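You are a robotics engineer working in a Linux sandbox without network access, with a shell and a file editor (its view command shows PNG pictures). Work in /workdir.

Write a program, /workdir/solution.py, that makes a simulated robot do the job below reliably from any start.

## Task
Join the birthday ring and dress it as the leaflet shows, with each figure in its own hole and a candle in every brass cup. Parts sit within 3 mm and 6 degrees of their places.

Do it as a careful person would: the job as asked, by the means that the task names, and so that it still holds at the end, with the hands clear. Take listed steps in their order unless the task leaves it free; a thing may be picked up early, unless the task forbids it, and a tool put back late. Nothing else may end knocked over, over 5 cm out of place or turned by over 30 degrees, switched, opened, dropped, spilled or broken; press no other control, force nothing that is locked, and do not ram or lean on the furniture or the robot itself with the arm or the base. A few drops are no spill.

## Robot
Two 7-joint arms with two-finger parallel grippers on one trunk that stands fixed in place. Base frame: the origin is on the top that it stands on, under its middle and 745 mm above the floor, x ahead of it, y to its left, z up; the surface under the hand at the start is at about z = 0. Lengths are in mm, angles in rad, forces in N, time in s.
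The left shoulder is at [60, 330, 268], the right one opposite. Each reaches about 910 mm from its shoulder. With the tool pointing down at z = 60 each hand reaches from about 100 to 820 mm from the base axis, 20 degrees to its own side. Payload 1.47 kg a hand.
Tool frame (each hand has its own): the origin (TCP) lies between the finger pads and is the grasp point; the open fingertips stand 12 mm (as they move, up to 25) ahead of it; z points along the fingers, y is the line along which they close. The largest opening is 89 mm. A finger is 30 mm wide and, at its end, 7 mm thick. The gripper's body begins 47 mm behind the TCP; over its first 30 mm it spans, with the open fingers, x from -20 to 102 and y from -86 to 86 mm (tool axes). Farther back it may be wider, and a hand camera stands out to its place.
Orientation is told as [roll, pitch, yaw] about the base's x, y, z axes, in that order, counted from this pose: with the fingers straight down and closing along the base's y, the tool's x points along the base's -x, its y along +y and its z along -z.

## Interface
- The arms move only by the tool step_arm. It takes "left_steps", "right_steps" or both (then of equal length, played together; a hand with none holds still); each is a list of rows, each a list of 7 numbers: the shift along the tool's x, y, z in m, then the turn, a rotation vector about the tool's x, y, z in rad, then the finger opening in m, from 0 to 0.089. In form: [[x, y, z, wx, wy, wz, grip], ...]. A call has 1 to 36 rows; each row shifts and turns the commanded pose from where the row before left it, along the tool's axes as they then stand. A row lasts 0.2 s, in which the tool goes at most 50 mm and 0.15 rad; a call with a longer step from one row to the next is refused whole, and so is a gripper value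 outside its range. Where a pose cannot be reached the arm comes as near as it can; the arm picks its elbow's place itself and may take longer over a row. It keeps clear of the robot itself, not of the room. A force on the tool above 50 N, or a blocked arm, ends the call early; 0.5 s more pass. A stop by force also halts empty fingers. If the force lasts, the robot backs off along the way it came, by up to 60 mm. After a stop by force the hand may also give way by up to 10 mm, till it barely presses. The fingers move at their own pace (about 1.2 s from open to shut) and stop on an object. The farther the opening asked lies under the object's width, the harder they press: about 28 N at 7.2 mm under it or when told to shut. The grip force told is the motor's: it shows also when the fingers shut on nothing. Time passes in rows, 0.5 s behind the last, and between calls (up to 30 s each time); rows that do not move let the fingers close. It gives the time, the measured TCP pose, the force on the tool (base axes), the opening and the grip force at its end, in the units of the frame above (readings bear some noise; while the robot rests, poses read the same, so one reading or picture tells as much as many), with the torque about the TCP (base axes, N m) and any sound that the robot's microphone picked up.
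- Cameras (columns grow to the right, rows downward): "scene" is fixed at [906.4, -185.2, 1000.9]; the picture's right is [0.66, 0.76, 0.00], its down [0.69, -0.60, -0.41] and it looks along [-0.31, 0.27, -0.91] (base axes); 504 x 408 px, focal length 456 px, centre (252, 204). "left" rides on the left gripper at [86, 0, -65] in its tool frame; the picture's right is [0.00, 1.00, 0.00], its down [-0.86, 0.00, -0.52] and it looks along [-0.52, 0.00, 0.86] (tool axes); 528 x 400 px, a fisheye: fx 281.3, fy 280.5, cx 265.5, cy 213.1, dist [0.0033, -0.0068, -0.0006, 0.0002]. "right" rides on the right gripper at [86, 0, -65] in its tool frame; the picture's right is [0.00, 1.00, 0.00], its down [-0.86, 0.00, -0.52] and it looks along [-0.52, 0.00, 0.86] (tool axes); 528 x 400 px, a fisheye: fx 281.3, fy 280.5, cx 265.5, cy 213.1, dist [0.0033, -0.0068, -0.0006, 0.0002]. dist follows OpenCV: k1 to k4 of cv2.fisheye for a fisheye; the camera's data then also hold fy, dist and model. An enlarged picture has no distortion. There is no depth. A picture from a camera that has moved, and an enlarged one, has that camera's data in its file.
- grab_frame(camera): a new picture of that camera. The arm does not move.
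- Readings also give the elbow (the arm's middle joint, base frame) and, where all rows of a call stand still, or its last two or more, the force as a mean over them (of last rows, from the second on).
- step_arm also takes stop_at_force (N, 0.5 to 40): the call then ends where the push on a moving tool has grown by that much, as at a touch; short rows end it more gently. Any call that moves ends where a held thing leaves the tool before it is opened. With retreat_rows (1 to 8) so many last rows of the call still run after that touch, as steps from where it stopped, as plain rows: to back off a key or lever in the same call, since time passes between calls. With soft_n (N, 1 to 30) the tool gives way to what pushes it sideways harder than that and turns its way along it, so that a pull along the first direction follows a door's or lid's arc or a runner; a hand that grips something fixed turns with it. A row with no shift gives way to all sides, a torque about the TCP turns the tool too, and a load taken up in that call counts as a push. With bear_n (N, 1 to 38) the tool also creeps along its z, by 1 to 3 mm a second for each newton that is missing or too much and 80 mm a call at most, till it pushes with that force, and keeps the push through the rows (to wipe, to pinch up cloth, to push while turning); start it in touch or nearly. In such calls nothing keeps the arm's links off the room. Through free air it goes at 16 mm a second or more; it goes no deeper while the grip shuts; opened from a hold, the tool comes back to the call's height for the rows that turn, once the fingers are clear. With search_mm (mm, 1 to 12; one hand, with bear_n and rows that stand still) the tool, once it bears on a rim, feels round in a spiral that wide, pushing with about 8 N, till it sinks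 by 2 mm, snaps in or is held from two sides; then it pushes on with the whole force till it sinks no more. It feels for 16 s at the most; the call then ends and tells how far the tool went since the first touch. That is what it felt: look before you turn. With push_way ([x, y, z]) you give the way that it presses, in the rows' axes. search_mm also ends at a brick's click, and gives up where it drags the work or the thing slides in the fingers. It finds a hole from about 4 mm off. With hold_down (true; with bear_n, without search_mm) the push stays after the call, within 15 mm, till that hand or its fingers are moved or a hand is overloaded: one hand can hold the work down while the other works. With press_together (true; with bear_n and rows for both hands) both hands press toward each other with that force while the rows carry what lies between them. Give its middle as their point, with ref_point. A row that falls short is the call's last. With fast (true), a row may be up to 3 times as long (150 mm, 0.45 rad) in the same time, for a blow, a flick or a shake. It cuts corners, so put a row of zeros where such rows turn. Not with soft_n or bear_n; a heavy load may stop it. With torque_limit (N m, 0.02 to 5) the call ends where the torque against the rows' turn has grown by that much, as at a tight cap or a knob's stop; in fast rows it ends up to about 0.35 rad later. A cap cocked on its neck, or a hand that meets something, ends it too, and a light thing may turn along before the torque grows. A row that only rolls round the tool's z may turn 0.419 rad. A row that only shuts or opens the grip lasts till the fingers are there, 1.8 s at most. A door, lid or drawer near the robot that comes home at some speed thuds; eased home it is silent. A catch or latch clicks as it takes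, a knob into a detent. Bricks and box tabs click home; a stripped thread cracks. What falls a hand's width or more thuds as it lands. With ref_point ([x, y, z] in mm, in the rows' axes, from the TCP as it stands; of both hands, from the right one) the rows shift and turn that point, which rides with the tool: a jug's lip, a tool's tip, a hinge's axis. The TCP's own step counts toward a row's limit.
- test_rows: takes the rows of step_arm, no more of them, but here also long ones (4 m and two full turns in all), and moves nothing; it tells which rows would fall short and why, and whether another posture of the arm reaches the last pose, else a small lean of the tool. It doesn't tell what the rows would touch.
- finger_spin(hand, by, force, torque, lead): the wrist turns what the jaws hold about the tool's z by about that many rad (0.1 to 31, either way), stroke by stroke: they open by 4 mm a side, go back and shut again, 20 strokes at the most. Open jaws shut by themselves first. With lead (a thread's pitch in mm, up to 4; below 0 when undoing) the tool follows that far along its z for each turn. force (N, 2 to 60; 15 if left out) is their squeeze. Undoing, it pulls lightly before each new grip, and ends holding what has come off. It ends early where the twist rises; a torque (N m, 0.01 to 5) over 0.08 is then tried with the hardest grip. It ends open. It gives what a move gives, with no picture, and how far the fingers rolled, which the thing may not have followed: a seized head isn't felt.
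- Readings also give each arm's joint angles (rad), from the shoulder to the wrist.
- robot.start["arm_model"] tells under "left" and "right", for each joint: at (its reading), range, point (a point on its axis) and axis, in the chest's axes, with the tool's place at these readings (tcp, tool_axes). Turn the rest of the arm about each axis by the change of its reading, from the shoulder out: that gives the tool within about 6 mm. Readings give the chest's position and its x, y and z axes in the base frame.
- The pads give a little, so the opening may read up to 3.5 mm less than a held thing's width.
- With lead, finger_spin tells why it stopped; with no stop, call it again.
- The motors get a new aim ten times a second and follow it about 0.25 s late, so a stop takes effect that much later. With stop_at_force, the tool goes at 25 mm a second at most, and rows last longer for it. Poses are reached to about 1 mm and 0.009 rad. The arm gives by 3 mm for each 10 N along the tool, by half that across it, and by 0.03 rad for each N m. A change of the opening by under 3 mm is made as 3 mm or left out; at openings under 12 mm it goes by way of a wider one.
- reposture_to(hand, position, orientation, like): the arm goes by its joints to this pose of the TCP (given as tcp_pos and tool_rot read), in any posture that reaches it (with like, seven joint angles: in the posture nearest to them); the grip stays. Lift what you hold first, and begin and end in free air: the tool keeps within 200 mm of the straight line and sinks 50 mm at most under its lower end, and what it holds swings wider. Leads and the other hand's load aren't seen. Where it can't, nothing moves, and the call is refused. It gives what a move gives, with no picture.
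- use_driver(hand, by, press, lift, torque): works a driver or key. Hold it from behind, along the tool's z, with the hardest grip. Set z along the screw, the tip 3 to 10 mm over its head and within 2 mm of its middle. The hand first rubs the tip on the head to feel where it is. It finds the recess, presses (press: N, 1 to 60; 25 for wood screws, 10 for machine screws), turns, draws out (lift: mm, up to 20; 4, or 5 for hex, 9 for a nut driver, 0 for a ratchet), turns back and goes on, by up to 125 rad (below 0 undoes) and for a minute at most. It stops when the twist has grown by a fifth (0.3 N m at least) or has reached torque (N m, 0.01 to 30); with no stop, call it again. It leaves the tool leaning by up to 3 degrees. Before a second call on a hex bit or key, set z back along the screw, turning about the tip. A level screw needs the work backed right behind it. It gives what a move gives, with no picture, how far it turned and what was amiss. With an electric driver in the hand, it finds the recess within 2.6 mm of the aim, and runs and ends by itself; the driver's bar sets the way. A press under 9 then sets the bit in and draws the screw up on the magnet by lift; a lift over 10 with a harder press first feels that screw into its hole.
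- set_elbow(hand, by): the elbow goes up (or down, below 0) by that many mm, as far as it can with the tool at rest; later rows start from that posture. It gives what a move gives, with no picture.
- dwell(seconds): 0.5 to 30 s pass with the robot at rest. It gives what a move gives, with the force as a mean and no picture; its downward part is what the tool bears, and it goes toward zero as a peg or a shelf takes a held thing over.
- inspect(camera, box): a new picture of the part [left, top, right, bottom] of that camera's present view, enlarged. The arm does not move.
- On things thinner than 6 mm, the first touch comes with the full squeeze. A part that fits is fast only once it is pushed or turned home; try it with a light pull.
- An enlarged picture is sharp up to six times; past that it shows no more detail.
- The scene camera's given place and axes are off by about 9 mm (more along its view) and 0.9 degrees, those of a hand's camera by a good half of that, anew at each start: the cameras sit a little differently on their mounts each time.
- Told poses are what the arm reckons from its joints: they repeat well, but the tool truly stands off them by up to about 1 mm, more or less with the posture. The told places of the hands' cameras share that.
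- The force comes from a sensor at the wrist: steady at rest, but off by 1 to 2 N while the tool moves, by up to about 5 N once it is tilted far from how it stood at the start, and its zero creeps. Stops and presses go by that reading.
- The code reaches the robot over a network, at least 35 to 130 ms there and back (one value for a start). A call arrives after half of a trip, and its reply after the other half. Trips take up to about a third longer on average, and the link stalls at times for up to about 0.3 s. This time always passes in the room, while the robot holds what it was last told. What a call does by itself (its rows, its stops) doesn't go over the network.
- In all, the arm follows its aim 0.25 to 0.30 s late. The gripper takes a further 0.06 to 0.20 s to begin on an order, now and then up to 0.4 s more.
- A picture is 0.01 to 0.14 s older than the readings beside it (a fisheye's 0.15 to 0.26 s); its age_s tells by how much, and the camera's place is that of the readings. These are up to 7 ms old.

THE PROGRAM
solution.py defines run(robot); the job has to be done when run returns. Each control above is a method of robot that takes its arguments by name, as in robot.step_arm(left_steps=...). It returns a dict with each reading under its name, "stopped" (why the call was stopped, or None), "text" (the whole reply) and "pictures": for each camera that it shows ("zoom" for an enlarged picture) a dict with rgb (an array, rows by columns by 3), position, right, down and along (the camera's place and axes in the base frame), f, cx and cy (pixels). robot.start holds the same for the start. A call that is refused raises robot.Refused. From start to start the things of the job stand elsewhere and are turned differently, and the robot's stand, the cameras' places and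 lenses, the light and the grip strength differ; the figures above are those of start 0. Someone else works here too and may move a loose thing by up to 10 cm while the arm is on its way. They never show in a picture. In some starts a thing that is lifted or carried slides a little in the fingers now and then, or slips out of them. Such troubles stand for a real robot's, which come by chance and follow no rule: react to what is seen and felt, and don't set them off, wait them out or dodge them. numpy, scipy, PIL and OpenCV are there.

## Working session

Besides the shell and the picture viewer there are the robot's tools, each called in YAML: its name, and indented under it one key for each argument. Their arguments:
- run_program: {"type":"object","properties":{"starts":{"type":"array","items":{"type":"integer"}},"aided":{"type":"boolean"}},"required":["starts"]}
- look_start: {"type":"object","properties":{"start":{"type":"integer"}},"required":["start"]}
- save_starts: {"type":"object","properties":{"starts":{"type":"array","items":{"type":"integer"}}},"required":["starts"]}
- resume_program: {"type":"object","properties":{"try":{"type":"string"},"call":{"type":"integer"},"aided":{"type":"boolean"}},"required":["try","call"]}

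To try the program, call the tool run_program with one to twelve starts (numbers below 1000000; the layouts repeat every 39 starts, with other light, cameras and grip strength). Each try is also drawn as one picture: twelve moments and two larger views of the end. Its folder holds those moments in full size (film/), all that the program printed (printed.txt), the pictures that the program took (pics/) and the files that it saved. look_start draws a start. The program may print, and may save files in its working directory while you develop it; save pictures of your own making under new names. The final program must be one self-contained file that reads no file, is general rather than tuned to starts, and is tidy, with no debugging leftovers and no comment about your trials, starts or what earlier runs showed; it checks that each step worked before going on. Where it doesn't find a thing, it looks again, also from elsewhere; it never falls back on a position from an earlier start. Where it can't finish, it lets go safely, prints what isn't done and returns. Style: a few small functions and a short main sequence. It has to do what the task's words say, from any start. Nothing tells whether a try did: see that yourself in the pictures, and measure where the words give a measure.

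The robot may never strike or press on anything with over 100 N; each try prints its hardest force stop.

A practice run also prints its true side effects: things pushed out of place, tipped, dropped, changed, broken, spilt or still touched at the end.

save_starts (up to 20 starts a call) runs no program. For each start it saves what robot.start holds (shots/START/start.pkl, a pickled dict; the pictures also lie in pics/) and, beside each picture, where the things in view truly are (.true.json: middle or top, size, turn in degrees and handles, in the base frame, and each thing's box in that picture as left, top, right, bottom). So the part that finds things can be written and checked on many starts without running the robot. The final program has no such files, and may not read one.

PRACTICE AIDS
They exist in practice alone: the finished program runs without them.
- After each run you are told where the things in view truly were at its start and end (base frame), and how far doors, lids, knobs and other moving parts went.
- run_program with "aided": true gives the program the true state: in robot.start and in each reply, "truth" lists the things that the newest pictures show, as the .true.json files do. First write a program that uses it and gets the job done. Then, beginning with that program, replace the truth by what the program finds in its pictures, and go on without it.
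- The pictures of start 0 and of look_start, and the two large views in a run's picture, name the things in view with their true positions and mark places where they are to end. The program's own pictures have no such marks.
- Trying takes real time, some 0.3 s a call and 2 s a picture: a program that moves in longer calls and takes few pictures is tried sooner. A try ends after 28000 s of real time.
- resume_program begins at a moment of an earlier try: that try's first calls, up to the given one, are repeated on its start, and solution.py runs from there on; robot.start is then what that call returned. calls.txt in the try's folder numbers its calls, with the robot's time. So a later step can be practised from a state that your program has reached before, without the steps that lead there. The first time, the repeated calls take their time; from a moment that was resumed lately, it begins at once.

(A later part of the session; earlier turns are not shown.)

```bash
cd /workdir && cat src/b_hand.py && cat src/c_see.py
```

```text
# ------------------------------------------------------- the hand and the arm

DOWN = turn(y=180)
CAMERA = shift(86.3, 0, -64.8) @ turn(y=-31.13) @ turn(z=90)
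OPEN = 89
UPRIGHT = [-.4, .15, 0, 1.6, 0, 1.4, -.4]


def fingertip(gap):
    """How far the fingertips stand ahead of the TCP at this opening."""
    return 25 - (gap / 2 - 7) ** 2 / 108


def finger_boxes(gap):
    """Pads, backs and links of both fingers, as x, y and z ranges in the tool frame."""
    sizes = [(16, 7, 0, 40), (8, 14, 8, 46), (14, 20, 38, 56), (9, 35, 50, 68), (9, 48, 60, 90)]
    tip = fingertip(gap)
    return [((-half, half), sorted((side * gap / 2, side * (gap / 2 + thick))), (tip - back, tip - front))
            for half, thick, front, back in sizes for side in (-1, 1)]


BODY_BOXES = [((-25, 25), (-52, 52), (-85, -47)), ((-38, 38), (-52, 52), (-150, -85)),
              ((-38, 38), (-38, 38), (-290, -150)), ((-56, -33), (-17, 17), (-122, -82)),
              ((73, 103), (-14, 14), (-86, -55)), ((37, 90), (-10, 10), (-130, -75))]


@lru_cache(None)
def hand_points(gap, margin):
    """Points on the hand's surface, grown by a margin (by half of it at the fingertips)."""
    points = []
    for box, extra in [(box, 0) for box in finger_boxes(gap)] + [(box, 3) for box in BODY_BOXES]:
        low, high = np.transpose(box) + [[-margin - extra], [margin + extra]]
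        high[2] = min(high[2], fingertip(gap) + margin / 2)
        step = 6 if high[2] > 0 else 18 if high[2] < -120 else 11
        block = grid(*[np.linspace(a, b, int((b - a) / step) + 2) for a, b in zip(low, high)])
        points.append(block[((block == low) | (block == high)).any(1)])
    return np.vstack(points)


class Heights:
    """The height of whatever stands on the table, in cells of 1 mm."""
    CORNER = np.array([-100, -800])

    def __init__(self, things, floor=0):
        self.top = np.full((1600, 1100), floor, np.float32)
        pieces = [apply(thing.pose, corners) for thing in things for _, corners in thing.shape.pieces]
        for corners in sorted(pieces, key=lambda corners: corners[:, 2].max()):
            outline = cv2.convexHull(np.rint(corners[:, :2] - self.CORNER).astype(np.int32))
            cv2.fillConvexPoly(self.top, outline, max(corners[:, 2].max(), floor))
        self.top = cv2.dilate(self.top, np.ones((3, 3), np.uint8))

    def cells(self, points):
        cell = np.rint(points[..., :2] - self.CORNER).astype(int)
        return cell[..., 1].clip(0, 1599), cell[..., 0].clip(0, 1099)

    def under(self, points):
        return self.top[self.cells(points)]

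    def room(self, points):
        """How far the bare board stretches around each point."""
        return cv2.distanceTransform(np.uint8(abs(self.top - BOARD_TOP) < 1), cv2.DIST_L2, 3)[self.cells(points)]

    def clearance(self, points):
        """The least height of each set of points over what stands under them."""
        return (points[..., 2] - self.under(points)).min(-1)


def sweep(start, goals, long_way, steps):
    """Straight paths to the goals, on which the tool rolls the short or the long way round."""
    share = np.linspace(0, 1, steps + 1)[:, None, None]
    swings = swing(start[:3, 2], goals[:, :3, 2])
    rolls = heading(inv(twist(swings) @ start) @ goals)
    rolls -= long_way * np.copysign(360, rolls)
    paths = twist(share * swings) @ start @ turn(z=share[..., 0] * rolls)
    paths[..., :3, 3] = start[:3, 3] + share * (goals[:, :3, 3] - start[:3, 3])
    return paths


class Arm:
    """One arm: its readings, its kinematics and its moves."""

    def __init__(self, robot, side):
        self.robot, self.side = robot, side
        self.reading = robot.start
        self.lens = robot.start["pictures"][side]
        self.mount = np.eye(4)
        self.grey = None
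        self.grip = OPEN
        self.load = None
        model = robot.start["arm_model"][side]
        chest = np.array(robot.start["chest position"])
        self.zero, self.limits = np.array(model["at"]), np.array(model["range"])
        self.pivots, self.axes = np.array(model["point"]) + chest, unit(np.array(model["axis"]))
        self.tool = shift(*(model["tcp"] + chest))
        self.tool[:3, :3] = Rotation.from_matrix(np.transpose(model["tool_axes"])).as_matrix()
        self.home = shift(540, np.sign(self.pivots[0, 1]) * 520, 340) @ turn(z=180) @ DOWN

    def read(self, name):
        return np.array(self.reading[f"{self.side}_{name}"])

    @property
    def pose(self):
        turned_by = Rotation.from_euler("xyz", self.read("tool_rot")).as_rotvec()
        return twist([*self.read("tcp_pos"), *turned_by]) @ DOWN

    def chain(self, joints):
        """Tool poses, joint places and joint axes for rows of joint angles."""
        links = twist(np.pad((joints - self.zero)[..., None] * self.axes, ((0, 0), (0, 0), (3, 0))))
        links[..., :3, 3] = self.pivots - np.einsum("njab,jb->nja", links[..., :3, :3], self.pivots)
        for i in range(1, 7):
            links[:, i] = links[:, i - 1] @ links[:, i]
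        pivots = np.einsum("njab,jb->nja", links[..., :3, :3], self.pivots) + links[..., :3, 3]
        return links[:, 6] @ self.tool, pivots, np.einsum("njab,jb->nja", links[..., :3, :3], self.axes)

    def follow(self, paths, margin):
        """Foresee how the joints follow the paths: their effort (inf if they can't) and their places."""
        joints = np.tile(self.read("joint angles"), (paths.shape[1], 1))
        effort, places = np.zeros(len(joints)), []
        low, high = (self.limits + [.06, -.06]).T
        low[3] = .45
        for poses in [*paths, paths[-1]]:
            tool, pivots, axes = self.chain(joints)
            error = np.c_[(poses - tool)[:, :3, 3] / 300, untwist(poses @ inv(tool))[:, 3:]]
            jacobian = np.concatenate([np.cross(axes, tool[:, None, :3, 3] - pivots) / 300, axes], 2)
            square = jacobian.swapaxes(1, 2) @ jacobian + 1e-4 * np.eye(6)
            step = (jacobian @ np.linalg.solve(square, error[..., None]))[..., 0].clip(-.5, .5)
            joints = joints + step
            beyond = (joints < low) & (step < 0) | (joints > high) & (step > 0)
            effort += np.where((beyond & (abs(step) > .01)).any(1), np.inf, abs(step).max(1))
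            places.append(pivots)
        cramped = ((joints < low + margin) | (joints > high - margin)).any(1)
        return np.where(cramped | (norm(error, axis=1) > .03), np.inf, effort), np.array(places)

    def efforts(self, goals, heights, margin=.3):
        """The joints' effort to get to each goal, the short way round and the long way."""
        long_way = np.repeat([0, 1], len(goals))
        effort, places = self.follow(sweep(self.pose, np.r_[goals, goals], long_way, 24), margin)
        return np.where(heights.clearance(link_points(places[-1])) < 0, np.inf, effort).reshape(2, -1)

    def may_reach(self, goals):
        wrists = apply(goals, np.array([[0, 0, -247.]]))[..., 0, :]
        return norm(wrists - self.pivots[0], axis=-1) < 715

    def step(self, rows, **guard):
        self.reading = self.robot.step_arm(**{f"{self.side}_steps": rows}, **guard)
        if self.load and self.read("finger_gap") < self.load.shape.width - 5:
            raise Setback(f"the {self.load.kind} has slipped")
        return self.reading["stopped"]

    def move(self, way, pace=40, **guard):
        """Go through the poses in straight lines, `pace` mm a row; tells why it stopped, if it did."""
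        aims = []
        for here, there in zip([self.pose, *way], way):
            change = untwist(inv(here) @ there)
            count = int(max(norm(change[:3]) / pace, norm(change[3:]) / .125)) + 1
            aims += list(here @ twist(np.linspace(0, 1, count + 1)[1:, None] * change))
        for first in range(0, len(aims), 36):
            poses = np.array([self.pose, *aims[first:first + 36]])
            steps = untwist(inv(poses[:-1]) @ poses[1:]) * [.001, .001, .001, 1, 1, 1]
            stopped = self.step([[*step, self.grip / 1000] for step in steps.tolist()], **guard)
            miss = untwist(inv(self.pose) @ poses[-1])
            if stopped or norm(miss[:3]) > 6 or norm(miss[3:]) > .024:
                return stopped or "it fell short"
        return None

    def hold_still(self, rows=1, **guard):
        return self.step([[0, 0, 0, 0, 0, 0, self.grip / 1000]] * rows, **guard)

    def set_grip(self, gap):
        self.grip = float(min(gap, OPEN))
        self.hold_still()

    def travel(self, goal, heights):
        """Go to the goal: up as far as needed to pass over everything, across, and down."""
        start = self.pose
        long_way = self.efforts(goal[None], heights, margin=0).argmin()
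        path = sweep(start, goal[None], long_way, 96)
        points = hand_points(int(max(self.read("finger_gap"), self.grip)), 10)
        if self.load:
            held = apply(self.load.held_at, self.load.shape.corners)
            points = np.vstack([points] + [held + 10 * step for step in np.r_[np.eye(3), -np.eye(3)]])
        lack = np.maximum(10 - heights.clearance(apply(path[:, 0], points)),
                          -heights.clearance(link_points(self.follow(path, 0)[1][1:, 0])))
        path[:, 0, 2, 3] = np.maximum(path[:, 0, 2, 3], (path[:, 0, 2, 3] + lack).max())
        if self.follow(path[::2], 0)[0] == np.inf:
            raise Setback(f"the {self.side} arm has no way there")
        rows = (norm(untwist(inv(path[0, 0]) @ path[1, 0]).reshape(2, 3), axis=1) / [40, .12]).max() * 96
        rise, *across = path[np.rint(np.linspace(0, 96, int(rows) + 2)).astype(int), 0]
        stopped = self.move([rise] * (1 + (rise[2, 3] > start[2, 3] + 5)) + across + [across[-1], goal], pace=43)
        if stopped:
            raise Setback(f"the {self.side} hand did not get there: {stopped}")

    def rest(self, heights):
        """Go out of the other arm's way, and bring the elbow upright again."""
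        if norm((self.pose - self.home)[:3, 3]) > 20:
            self.travel(self.home, heights)
        if abs(self.read("joint angles")[2]) > .4:
            try:
                self.reading = self.robot.reposture_to(hand=self.side, position=self.home[:3, 3].tolist(),
                                                       orientation=[0, 0, np.pi], like=UPRIGHT)
            except self.robot.Refused:
                self.reading = self.robot.set_elbow(hand=self.side, by=200)


def link_points(pivots):
    """Points on the underside of upper arm, forearm and wrist."""
    share = np.linspace(0, 1, 9)[:, None]
    lines = [pivots[:, None, a] * (1 - share) + pivots[:, None, b] * share for a, b in ((1, 3), (3, 5))]
    underside = np.r_[circle(55, -10, 8), circle(35, -48, 6), [[0, 0, -58]]]
    return (np.concatenate(lines, 1)[:, 2:, None] + underside).reshape(len(pivots), -1, 3)


# ------------------------------------------------------------------ pictures

# A colour is log(R / G), log(G * G / (R * B)) and log brightness, less the board's grey.
# Each paint has one or more shades, each with its mean and its spread.
SHADES = [
    ("grey", (0, 0, -.02), (.03, .03, .2)),
    ("paper", (.11, -.06, .36), (.03, .03, .16)),
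    ("wood", (.33, -.04, -.4), (.07, .04, .46)),
    ("wood", (.25, -.02, .15), (.03, .03, .15)),
    ("wood", (.21, -.03, .32), (.03, .03, .15)),
    ("wax", (.26, .13, -.22), (.07, .09, .3)),
    ("wax", (.16, .13, .2), (.03, .04, .17)),
    ("green", (-.63, 1.3, -1.44), (.1, .17, .37)),
    ("green", (-.41, 1.03, -.31), (.07, .16, .24)),
    ("blue", (-.54, -.2, -1.14), (.1, .07, .34)),
    ("blue", (-.34, -.21, -.4), (.14, .05, .31)),
    ("red", (1.42, -1.36, -1.19), (.15, .15, .53)),
    ("red", (1.05, -1.03, -.4), (.12, .12, .22)),
    ("yellow", (.29, .89, -.95), (.05, .21, .41)),
    ("yellow", (.18, .51, .19), (.04, .14, .19)),
    ("brass", (.52, .58, -1.15), (.1, .15, .34)),
    ("brass", (.33, .36, -.37), (.09, .12, .39)),
    ("brass", (.2, .38, .15), (.04, .08, .3)),
    ("brown", (.59, -.11, -1.44), (.08, .09, .28)),
    ("brown", (.38, -.18, -.82), (.06, .04, .25)),
    ("black", (.16, -.08, -1.85), (.08, .07, .33)),
]
HAZE,BW,PW,FULL=60,.5,.4,.05
PALETTE_LOW, PALETTE_STEP, PALETTE_SIZE = np.float32([-1.1, -2, -2.7]), np.float32([.02, .02, .12]), (160, 200, 30)


@lru_cache(None)
def palette():
    """For each paint, a table of how likely each colour is to be that paint."""
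    colours, odds = PALETTE_LOW + PALETTE_STEP * np.indices(PALETTE_SIZE, np.float32).reshape(3, -1).T, {}
    for paint, mean, spread in SHADES:
        distance = (((colours - np.float32(mean)) / np.float32(spread)) ** 2).sum(1)
        odds[paint] = odds.get(paint, 0) + (1 + distance / 8) ** -5.5 / np.float32(np.prod(spread))
    total = sum(odds.values()) + np.float32(1e-3)
    return {paint: share / total for paint, share in odds.items()}


def project(lens, camera, points):
    """Pixels of points, for a pinhole or a fisheye camera."""
    local = (points - camera[:3, 3]) @ camera[:3, :3]
    if "dist" in lens:
        off_axis = np.hypot(local[..., 0], local[..., 1]) + 1e-9
        angle = np.arctan2(off_axis, local[..., 2])
        scale = angle * (1 + angle ** 2 * np.polyval(lens["dist"][::-1], angle ** 2)) / off_axis
    else:
        scale = 1 / np.maximum(local[..., 2], 10)
    return local[..., :2] * scale[..., None] * [lens["f"], lens.get("fy", lens["f"])] + [lens["cx"] - .5, lens["cy"] - .5]


def sample(image, pixels, outside=0.):
    """The image at rows and columns of pixel places."""
    return cv2.remap(image, pixels.astype(np.float32), None, cv2.INTER_LINEAR, borderValue=[outside] * 3)


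def fill(size, outlines, values, ground=0):
    """An image of the convex hulls of pixel sets, each filled with its value, the highest on top."""
    image = np.full(size, ground, np.float32)
    for i in np.argsort(values):
        cv2.fillConvexPoly(image, cv2.convexHull(np.int32(16 * outlines[i] + .5)), float(values[i]), shift=4)
    return image


def log_colour(rgb, haze):
    red, green, blue = np.log(cv2.GaussianBlur(np.float32(rgb), (0, 0), .7) + haze).transpose(2, 0, 1)
    return np.dstack([red - green, 2 * green - red - blue, (red + green + blue) / 3])


class View:
    """A picture from a hand camera."""

    def __init__(self, picture, arm):
        self.lens, self.arm = picture, arm
        self.told = shift(*picture["position"])
        self.told[:3, :3] = Rotation.from_matrix(np.c_[picture["right"], picture["down"], picture["along"]]).as_matrix()
        self.tool, self.gap, self.load = arm.pose, arm.read("finger_gap"), arm.load
        self.colour, self.tone = log_colour(picture["rgb"], 8), log_colour(picture["rgb"], HAZE)
        self.size = self.colour.shape[:2]

    @property
    def camera(self):
        return self.told @ self.arm.mount

    @cached_property
    def shades(self):
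        """Each pixel's place in the palette."""
        cells = (self.colour - self.arm.grey - PALETTE_LOW) / PALETTE_STEP
        return np.ravel_multi_index(np.int32(cells + .5).transpose(2, 0, 1), PALETTE_SIZE, mode="clip")

    def pixels(self, points):
        return project(self.lens, self.camera, points)

    def shows(self, point):
        pixel = self.pixels(point)
        return (pixel > 5).all() and (pixel < np.array(self.size[::-1]) - 5).all()

    def scale(self, point):
        """Pixels to the mm at this point."""
        return self.lens["f"] / norm(self.camera[:3, 3] - point, axis=-1)

    def pieces(self, shape, pose):
        return np.split(self.pixels(apply(pose, shape.corners)), shape.breaks)


class Sight:
    """What one view shows of a thing, with the fingers and the other things allowed for."""
    UNSEEN = .4

    def __init__(self, view, thing, others):
        self.view, self.shape = view, thing.shape
        outlines, tops = [], []
        for other in others:
            for (paint, corners), outline in zip(other.shape.pieces, view.pieces(other.shape, other.pose)):
                outlines.append(outline)
                tops.append(999 if paint in self.shape.paints else (corners @ other.pose[2, :3]).max() + other.pose[2, 3])
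        if thing is not view.load:
            outlines += [view.pixels(apply(view.tool, grid(*box))) for box in finger_boxes(view.gap) + BODY_BOXES[:1]]
            outlines += view.pieces(view.load.shape, view.tool @ view.load.held_at) if view.load else []
        self.cover = fill(view.size, outlines, tops + [999] * (len(outlines) - len(tops)), ground=-99)
        self.paint = sum(palette()[paint][view.shades] for paint in self.shape.paints)
        hidden = np.float32(self.UNSEEN) * (self.cover > RACK_TOP + 1)
        self.evidence = np.where(self.cover > 900, hidden, np.maximum(self.paint, hidden))

    def backing(self, poses):
        """For each pose, how much of its own paint the thing would cover, less how much of others."""
        points = apply(poses, self.shape.cloud)
        pixels = self.view.pixels(points)
        spread = (pixels - pixels.mean(1, keepdims=True)) / self.view.scale(points.mean(1))[:, None, None]
        area = np.sqrt(abs(np.linalg.det(spread.swapaxes(1, 2) @ spread))) / len(self.shape.cloud)
        return area * (sample(self.evidence, pixels, self.UNSEEN).mean(1) - self.UNSEEN)

    def outline(self, pose, spacing):
        """Points on the thing's visible edges, the way outward there, and which lie on a hole's rim."""
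        shape, view = self.shape, self.view
        pieces = view.pieces(shape, pose)
        loops = [corners[cv2.convexHull(np.float32(pixels), returnPoints=False)[:, 0]]
                 for (_, corners), pixels in zip(shape.pieces, pieces)]
        first_rim = sum(map(len, loops))
        if unit((view.camera - pose)[:3, 3]) @ pose[:3, 2] > .4:
            loops += [rim[::-1] for rim in shape.rims]
        starts = apply(pose, np.vstack(loops))
        ends = apply(pose, np.vstack([np.r_[loop[1:], loop[:1]] for loop in loops]))
        lengths = norm(ends - starts, axis=1) + 1e-9
        marks = np.arange(0, lengths.sum() - 1e-6, spacing)
        edge = np.searchsorted(lengths.cumsum(), marks)
        points = ends[edge] + (starts - ends)[edge] * ((lengths.cumsum()[edge] - marks) / lengths[edge])[:, None]
        outward = unit(view.pixels(ends) - view.pixels(starts))[edge] @ [[0, -1], [1, 0]]
        beside = view.pixels(points) + np.array([-2, 2.2])[:, None, None] * outward
        inside = sample(fill(view.size, pieces, [1] * len(pieces)), beside)[1] > .5
        keep = (sample(self.cover, beside, 999).max(0) < points[:, 2] + 1.5) & ((edge >= first_rim) | ~inside)
        painted = np.repeat([paint in shape.paints for paint, _ in shape.pieces] + [False] * len(shape.rims), [*map(len, loops)] + [0] * (len(shape.pieces) + len(shape.rims) - len(loops)))
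        return points[keep], outward[keep], edge[keep] >= first_rim, painted[edge[keep]]

    def edges(self, pose, reach):
        """Match the outline to edges within `reach` mm: points, normals, pixels found and their weights."""
        scale = self.view.scale(apply(pose, self.shape.middle[None])[0])
        points, outward, on_rim, painted = self.outline(pose, max(self.shape.radius / 40, 1.5 / scale))
        if len(points) < 8:
            return None
        pixels, reach = self.view.pixels(points), max(reach * scale, 1.5)
        offsets = np.arange(-np.ceil(reach) - 1.5, np.ceil(reach) + 1.6, .5)
        lines = pixels[:, None] + offsets[:, None] * outward[:, None]
        tone, paint = sample(self.view.tone, lines), sample(self.paint, lines - outward[:, None])
        rise = (tone[:, 4:] - tone[:, :-4]) * [1, .7, BW]
        strength = norm(rise, axis=2) * np.where(painted[:, None], PW + (1 - PW) * paint[:, :-4], 1)
        strength[on_rim] = np.maximum(rise[on_rim, :, 2], 0)
        offsets, rows = offsets[2:-2], np.arange(len(points))
        best = (strength * np.exp(-.5 * (offsets / reach) ** 2)).argmax(1).clip(1, len(offsets) - 2)
        before, peak, after = strength[rows, best - 1], strength[rows, best], strength[rows, best + 1]
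        found = offsets[best] + (.25 * (before - after) / np.minimum(before - 2 * peak + after, -1e-6)).clip(-.5, .5)
        return points, outward / scale, pixels + found[:, None] * outward, (peak / FULL).clip(0, 1) ** 2


def fit(sights, pose, frame, leeway, reaches=(4, 3, 2, 1.3, .8), mount_leeway=()):
    """Move the pose till its outlines lie on the edges in the pictures; gives it and how well they do.

    leeway is how freely it may shift and turn in `frame`. With mount_leeway the
    camera's seat on its hand is fitted, too.
    """
    arm, leeway = sights[0].view.arm, np.r_[leeway, mount_leeway]
    mount, change, fitted, support = arm.mount, np.zeros(len(leeway)), pose, 0

    def misses(change, matches):
        moved = frame @ twist(change[:6]) @ inv(frame) @ pose @ inv(fitted)
        if mount_leeway:
            arm.mount = mount @ twist(change[6:])
        return np.concatenate([((view.pixels(apply(moved, points)) - found) * normals).sum(1)
                               for view, (points, normals, found, _) in matches])

    for reach in reaches:
        matches = [(sight.view, match) for sight in sights if (match := sight.edges(fitted, reach))]
        if not matches:
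            return pose, 0
        weights, miss = np.concatenate([match[3] for _, match in matches]), misses(change, matches)
        slope = np.array([(misses(change + nudge, matches) - miss) * 1e4 for nudge in np.eye(len(change)) * 1e-4])
        step = np.zeros(len(change))
        for _ in range(3):
            weighted = slope * weights / (1 + ((miss + step @ slope) * 3 / reach) ** 2)
            step = -np.linalg.solve(weighted @ slope.T + np.diag(leeway ** -2.), weighted @ miss + change / leeway ** 2)
        change = change + step
        blur = np.concatenate([np.hypot(.35, .6 * norm(match[1], axis=1)) for _, match in matches])
        support = np.mean(weights * np.exp(-.5 * (misses(change, matches) / blur) ** 2))
        fitted = frame @ twist(change[:6]) @ inv(frame) @ pose
    return fitted, support


def plausible(shape, poses):
    """Whether a thing in these poses is neither sunk into the table nor afloat."""
    lowest = (poses[..., 2, :3] @ shape.corners.T).min(-1) + poses[..., 2, 3]
    return (lowest > -5) & (lowest < 50)


def climb(sights, poses, leeway):
    """Jog the most promising poses till their paint is best backed; the best come first."""
    def backing(poses):
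        return np.where(plausible(sights[0].shape, poses), sum(sight.backing(poses) for sight in sights), -1e9)

    poses = poses[np.argsort(-backing(poses))[:30]]
    for size in np.geomspace(1, .15, 16):
        frames = centred(sights[0].shape, poses)
        jogs = twist(rng.normal(size=(8, len(poses), 6)) * leeway * size)
        tries = np.r_[poses[None], frames @ jogs @ inv(frames) @ poses]
        scores = backing(tries.reshape(-1, 4, 4)).reshape(9, -1)
        poses = tries[scores.argmax(0), np.arange(len(poses))]
    return poses[np.argsort(-scores.max(0))]
```

```bash
cd /workdir && cat src/d_find.py && cat src/e_table.py
```

```text
# ------------------------------------------------------------ finding things

FLAT = np.array([1, 1, 1e-3, 1e-5, 1e-5, .02])
LIKELY, GOOD, SURE = .3, .5, .6


def centred(shape, poses):
    """Upright frames at the middles of a shape in these poses."""
    return shift(*np.moveaxis(apply(poses, shape.middle[None])[..., 0, :], -1, 0))


def quality(sights, pose, support):
    """How sure it is that the thing is there: its edges fit and its paint shows, from 0 to 1."""
    points, shown = apply(pose, sights[0].shape.cloud), []
    for sight in sights:
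        pixels = sight.view.pixels(points)[None]
        shown += list(sample(sight.paint, pixels)[sample(sight.cover, pixels, 999) < points[:, 2]])
    return np.sqrt(support * np.mean(shown)) if len(shown) > 30 else 0


def refine(sights, pose):
    """Fit a part freely, but take it as standing straight where it nearly does."""
    shape = sights[0].shape
    sights = [sight for sight in sights if sight.view.shows(centred(shape, pose)[:3, 3])]
    if not sights:
        return pose, 0
    pose, support = fit(sights, pose, centred(shape, pose), [3, 3, 3, .15, .15, .15], (5, 4, 3, 2, 1.3, .8))
    if tilt(pose) < 100 / shape.radius:
        frame = centred(shape, pose)
        straight = frame @ twist(swing(pose[:3, 2], np.eye(3)[2])) @ inv(frame) @ pose
        straight, as_good = fit(sights, straight, frame, [2, 2, 2, 1e-5, 1e-5, .05], (1.3, .8))
        if as_good > .95 * support:
            pose, support = straight, as_good
    return pose, quality(sights, pose, support) * plausible(shape, pose) * (.8 if tilt(pose) > 150 else 1)


def search_near(sights, spot, spread):
    """The best fit of a part about this spot, however it may stand or lie."""
    shape, count = sights[0].shape, 1200
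    sights = [sight for sight in sights if sight.view.shows(spot)]
    if len(sights) < 2:
        return None, 0
    guesses = []
    for steepest, turning in ((0, [0, 0, 1]), (135 if shape.is_round else 30, [1, 1, 1])):
        around_z, lean, spin = rng.uniform(0, [360, steepest, 360], (count, 3)).T
        poses = (shift(*rng.normal(spot, spread, (count, 3)).T) @ turn(z=around_z) @ turn(y=lean) @ turn(z=spin)
                 @ shift(*-rng.choice(shape.cloud, count).T))
        for pose in climb(sights, poses, np.r_[5, 5, 5, np.multiply(turning, 8 / shape.radius)]):
            axes = [2] if shape.is_round else [0, 2]
            if len(guesses) < 2 + steepest / 30 and all(norm((pose - old)[:3, axes]) > .3 for old in guesses):
                guesses.append(pose)
    best = surest(refine(sights, pose) for pose in guesses)
    middle = best[0] @ shift(*shape.middle)
    jogs = [turn(x=180), *twist(rng.normal(size=(3, 6)) * [2, 2, 2, .1, .1, .1])]
    return surest([best] + [refine(sights, middle @ jog @ shift(*-shape.middle)) for jog in jogs])


def surest(finds):
    return max(finds, key=lambda found: found[1])


def search(sights, board):
    """Fits of a part at the likeliest spots all over the table, the surest first."""
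    spots = apply(board, grid(range(-300, 260, 5), range(-520, 520, 5), (13, 26, 48)))
    evidence = sum(sample(cv2.blur(sight.evidence, (5, 5)), sight.view.pixels(spots).reshape(112, -1, 2),
                          Sight.UNSEEN) for sight in sights).ravel()
    finds = []
    while len(finds) < 5 and all(sureness < SURE for _, sureness in finds):
        spot = spots[evidence.argmax()]
        evidence[norm((spots - spot)[:, :2], axis=1) < 25] = 0
        nearest = sorted((sight for sight in sights if sight.view.shows(spot)), key=lambda sight: -sight.view.scale(spot))
        finds.append(search_near(nearest[:5], spot, 4))
    return sorted(finds, key=lambda found: -found[1])


def search_flat(sights, poses):
    """The best fit of something large that stands flat on the table."""
    pose = climb(sights, poses, 2 * FLAT * [8, 8, 1, 1, 1, 1])[0]
    pose, support = fit(sights, pose, centred(sights[0].shape, pose), 5 * FLAT, (16, 10, 6, 4, 3))
    if quality(sights, pose, support) < .2:
        raise Setback("the board, the leaflet or the ring cannot be made out")
    return pose


# ----------------------------------------------------------------- the table

def viewpoint(arm, target, distance, earlier, heights):
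    """A pose from which the arm's camera sees the target from a new side, if there is one."""
    yaw, lean, off = grid(np.arange(0, 360, 30) + rng.uniform(0, 30), (-20, 0, 20), (8, 18, 28)).T
    poses = (shift(*target) @ turn(z=yaw) @ turn(y=-lean) @ DOWN @ shift(*-CAMERA[:3, 3])
             @ turn(y=-off) @ shift(z=-distance) @ turn(y=off))
    rays = unit((poses @ CAMERA)[:, :3, 3] - target)
    hidden = heights.clearance(target + rays[:, None] * np.linspace(50, distance, 30)[:, None]) < 0
    cost = abs(lean) / 40 + 3 * np.maximum(.75 - rays[:, 2], 0) + 3 * hidden
    for view in earlier:
        apart = np.degrees(np.arccos((rays @ unit(view.camera[:3, 3] - target)).clip(-1, 1)))
        cost += np.maximum(50 - apart, 0) / 8
    points = apply(poses, hand_points(int(arm.grip), 10))
    free = arm.may_reach(poses) & (heights.clearance(points) > 10) & (points[..., 2].min(1) > 90)
    return easiest(arm, poses, np.where(free, cost, np.inf), heights, strain=.3)[1]


def easiest(arm, poses, costs, heights, strain=.1):
    """The cost and the pose that is cheapest once the way there is counted in; no pose if none can be reached."""
    able = np.isfinite(costs) & arm.may_reach(poses)
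    if not able.any():
        return np.inf, None
    costs = costs[able] + strain * arm.efforts(poses[able], heights).min(0)
    return costs.min(), poses[able][costs.argmin()] if costs.min() < np.inf else None


def snap(arm, target=None, radius=None):
    """A picture from the arm's camera; with a radius, an enlarged one of what lies about the target."""
    if not radius:
        return View(arm.robot.grab_frame(camera=arm.side)["pictures"][arm.side], arm)
    arm.hold_still()
    camera, size = arm.pose @ CAMERA, np.array(arm.lens["rgb"].shape[1::-1])
    half = arm.lens["f"] * np.arctan(radius / norm(target - camera[:3, 3]))
    middle = project(arm.lens, camera, target).clip(0, size)
    box = np.r_[(middle - half).clip(0), (middle + half).clip(0, size)]
    return View(arm.robot.inspect(camera=arm.side, box=box.astype(int).tolist())["pictures"]["zoom"], arm)


class Table:
    """Where everything stands, and the looking that keeps this up to date."""

    def __init__(self, robot):
        self.arms = [Arm(robot, side) for side in ("left", "right")]
        self.board, self.leaflet = Thing("board"), Thing("leaflet")
        self.parts = [Thing(kind) for kind in (*QUARTERS, *FIGURES, *["cup"] * 4, *["candle"] * 4)]
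        self.quarters = dict(zip(QUARTERS, self.parts))
        self.green = self.quarters["green"]
        self.green.place = Place("green", "green", np.eye(4))
        self.calibrated = False

    def known(self, *without):
        things = [self.board, self.leaflet, *self.parts]
        return [thing for thing in things if thing.pose is not None and thing not in without]

    def loose(self, *without):
        return [part for part in self.known(self.board, self.leaflet, *without) if not part.place]

    def joined(self):
        return [quarter for quarter in self.quarters.values() if quarter.place]

    def unfilled(self):
        return [place for place in PLACES if not any(part.place is place for part in self.parts)]

    def centre(self):
        return (self.green.pose @ shift(-RING_RADIUS, 0, 20))[:3, 3]

    def goal(self, place):
        """Where a part belongs. The last quarter shares any misfit between its two joints."""
        if place.kind != QUARTERS[-1]:
            return self.quarters[place.quarter].pose @ place.offset
        start, end = (self.quarters[place.quarter].pose @ around(45))[:3, 3], (self.green.pose @ around(-45))[:3, 3]
        along = np.degrees(np.arctan2(*(end - start)[1::-1]))
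        return shift(*(start + end) / 2) @ turn(z=along - 90) @ shift(RING_RADIUS * (1 - .5 ** .5))

    def heights(self, *without, floor=0):
        return Heights(self.known(*without), floor if self.calibrated or self.leaflet.pose is not None else 270)

    def sights(self, views, thing, *without):
        return [Sight(view, thing, self.known(thing, *without)) for view in views]

    def rest(self, *arms):
        for arm in arms:
            arm.rest(self.heights(floor=TALLEST))

    def go(self, arm, pose):
        """Send an arm to a pose, with the other one out of its way. An empty hand keeps high."""
        self.rest(*[other for other in self.arms if other is not arm])
        arm.travel(pose, self.heights(floor=0 if arm.load else TALLEST))

    def look(self, target, distance, count, radius=None, arms=None):
        """Pictures of the target from several sides, by the nearer arm as far as it can."""
        views, heights = [], self.heights()
        for arm in arms or sorted(self.arms, key=lambda arm: norm(arm.home[:3, 3] - target)):
            while len(views) < count and (pose := viewpoint(arm, target, distance, views, heights)) is not None:
                self.go(arm, pose)
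                views.append(snap(arm, target, radius))
        if not views:
            raise Setback("no camera gets a view of the spot")
        return views

    def calibrate(self):
        """Find the large things, then each camera's true seat by looking at the green quarter."""
        views = []
        self.rest(*self.arms)
        for arm in self.arms:
            self.go(arm, shift(60, -.75 * arm.home[1, 3]) @ arm.home)
            views.append(snap(arm))
            ahead = views[-1].pixels(grid(range(400, 650, 10), range(-300, 250, 10), [BOARD_TOP]))
            arm.grey = np.median(sample(views[-1].colour, ahead[None])[0], 0)
        self.find_large_things(views)
        for arm in self.arms:
            views = [view for distance in (280, 190)
                     for view in self.look(self.green.middle, distance, 2, 90, [arm])]
            self.green.pose, support = fit(self.sights(views, self.green), self.green.pose, self.green.pose, 9 * FLAT,
                                           (14, 14, 10, 8, 6, 4, 3, 2, 1, 1, .7, .7), (6, 6, 10, .012, .012, .012))
            if support < SURE:
                arm.mount = np.eye(4)
                raise Setback(f"the {arm.side} camera cannot make out the green quarter")
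        self.calibrated = True

    def find_large_things(self, views):
        x, y = grid(range(340, 740, 20), range(-300, 300, 20)).T
        self.board.pose = search_flat([Sight(view, self.board, []) for view in views], shift(x, y))
        x, y, yaw = grid(range(-360, -140, 20), range(-240, 240, 20), (-20, -10, 0, 10, 20)).T
        self.leaflet.pose = search_flat([Sight(view, self.leaflet, []) for view in views],
                                        self.board.pose @ shift(x, y) @ turn(z=yaw))
        if self.green.pose is None:
            self.green.pose = self.board.pose @ shift(z=BOARD_TOP)
        ring, span = self.ring(), 180 // len(self.joined())
        x, y, yaw = grid(range(-135, 136, 15), range(-135, 136, 15), range(-span, span, 15)).T
        frame = centred(ring.shape, ring.pose)
        self.shift_ring(search_flat([Sight(view, ring, [self.leaflet]) for view in views],
                                    frame @ shift(x, y) @ turn(z=yaw) @ inv(frame) @ ring.pose))

    def survey(self):
        """Look over the whole table, follow what has moved and find what is missing."""
        views = []
        for y in (-330, -110, 110, 330):
            views += self.look(apply(self.board.pose, rng.normal([[-10, y, 20]], [30, 20, 0]))[0], 300, 3)
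        self.find_large_things(views)
        for part in self.loose():
            if refine(self.sights(views, part), part.pose)[1] < GOOD:
                part.pose = None
        for part in self.parts:
            if part.pose is None:
                self.find(part, views)

    def find(self, part, views):
        for part.pose, sureness in search(self.sights(views, part), self.board.pose):
            if sureness > SURE or sureness > LIKELY and self.locate(part):
                return
        part.pose = None

    def locate(self, part):
        """Look closely at where a loose part is thought to be, and tell whether it is there."""
        views = self.look(part.middle, 200, 3, part.shape.radius + 45)
        sights = self.sights(views, part)
        pose, sureness = surest([refine(sights, part.pose), search_near(sights, part.middle, 6)])
        part.pose = pose if sureness > GOOD else None
        return part.pose is not None

    def ring(self):
        """The joined quarters as one thing."""
        members = [(quarter.shape, inv(self.green.pose) @ quarter.pose) for quarter in self.joined()]
        ring = Thing("ring", Shape([(paint, apply(pose, corners)) for shape, pose in members
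                                    for paint, corners in shape.pieces],
                                   [apply(pose, rim) for shape, pose in members for rim in shape.rims]))
        ring.pose = self.green.pose
        return ring

    def shift_ring(self, green_pose):
        change = green_pose @ inv(self.green.pose)
        for part in self.parts:
            if part.place:
                part.pose = change @ part.pose

    def follow_ring(self, views):
        """The ring lies loose, so every use of it begins with fitting it anew."""
        ring = self.ring()
        sights = self.sights(views, ring, *self.joined())
        pose, support = fit(sights, ring.pose, centred(ring.shape, ring.pose), 3 * FLAT, (8, 5, 3, 2, 1.3, .8))
        if quality(sights, pose, support) < GOOD:
            raise Setback("the ring is not where it was")
        self.shift_ring(pose)

    def sits(self, part, views):
        """Whether the pictures show the part down in its place."""
        pose, sureness = refine(self.sights(views, part), part.pose)
        off = norm(apply(pose, part.shape.middle[None]) - part.middle)
        return sureness > GOOD and off < 3 and tilt(pose) < 6

    def check_ring(self):
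        """Look whether all that has been put in place is there."""
        views = self.look(self.centre(), 250, 3, 125)
        self.follow_ring(views)
        for quarter in self.joined():
            quarter.pose = fit(self.sights(views, quarter), quarter.pose, quarter.pose, FLAT, (2, 1.3, .8))[0]
        for part in self.parts[1:]:
            if part.place:
                part.pose = self.goal(part.place) if part.shape.is_round else part.pose
                if not (self.sits(part, views) or self.sits(part, self.look(part.middle, 200, 3, 80))):
                    part.pose = part.place = None
                    raise Setback(f"a {part.kind} does not sit in its place")

    def berths(self, part, rest):
        """Poses for setting a part down on the board, with room around it and clear of the ring."""
        x, y, yaw, side = rng.uniform([-150, -370, 0, 0], [150, 370, 360, 2], (3000, 4)).T
        poses = self.board.pose @ shift(x, y, BOARD_TOP) @ turn(z=yaw) @ rest
        poses = poses @ turn(z=180 * (side > 1) * part.shape.is_round)
        points = apply(poses, part.shape.corners[::3])
        from_ring = norm((points - self.centre())[..., :2], axis=2).min(1)
        room = np.minimum(self.heights(part).room(points).min(1), from_ring - SITE)
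        best = np.argsort(from_ring / 8 - np.minimum(room, 45))[:60]
        return poses[best[room[best] > 8]]
```

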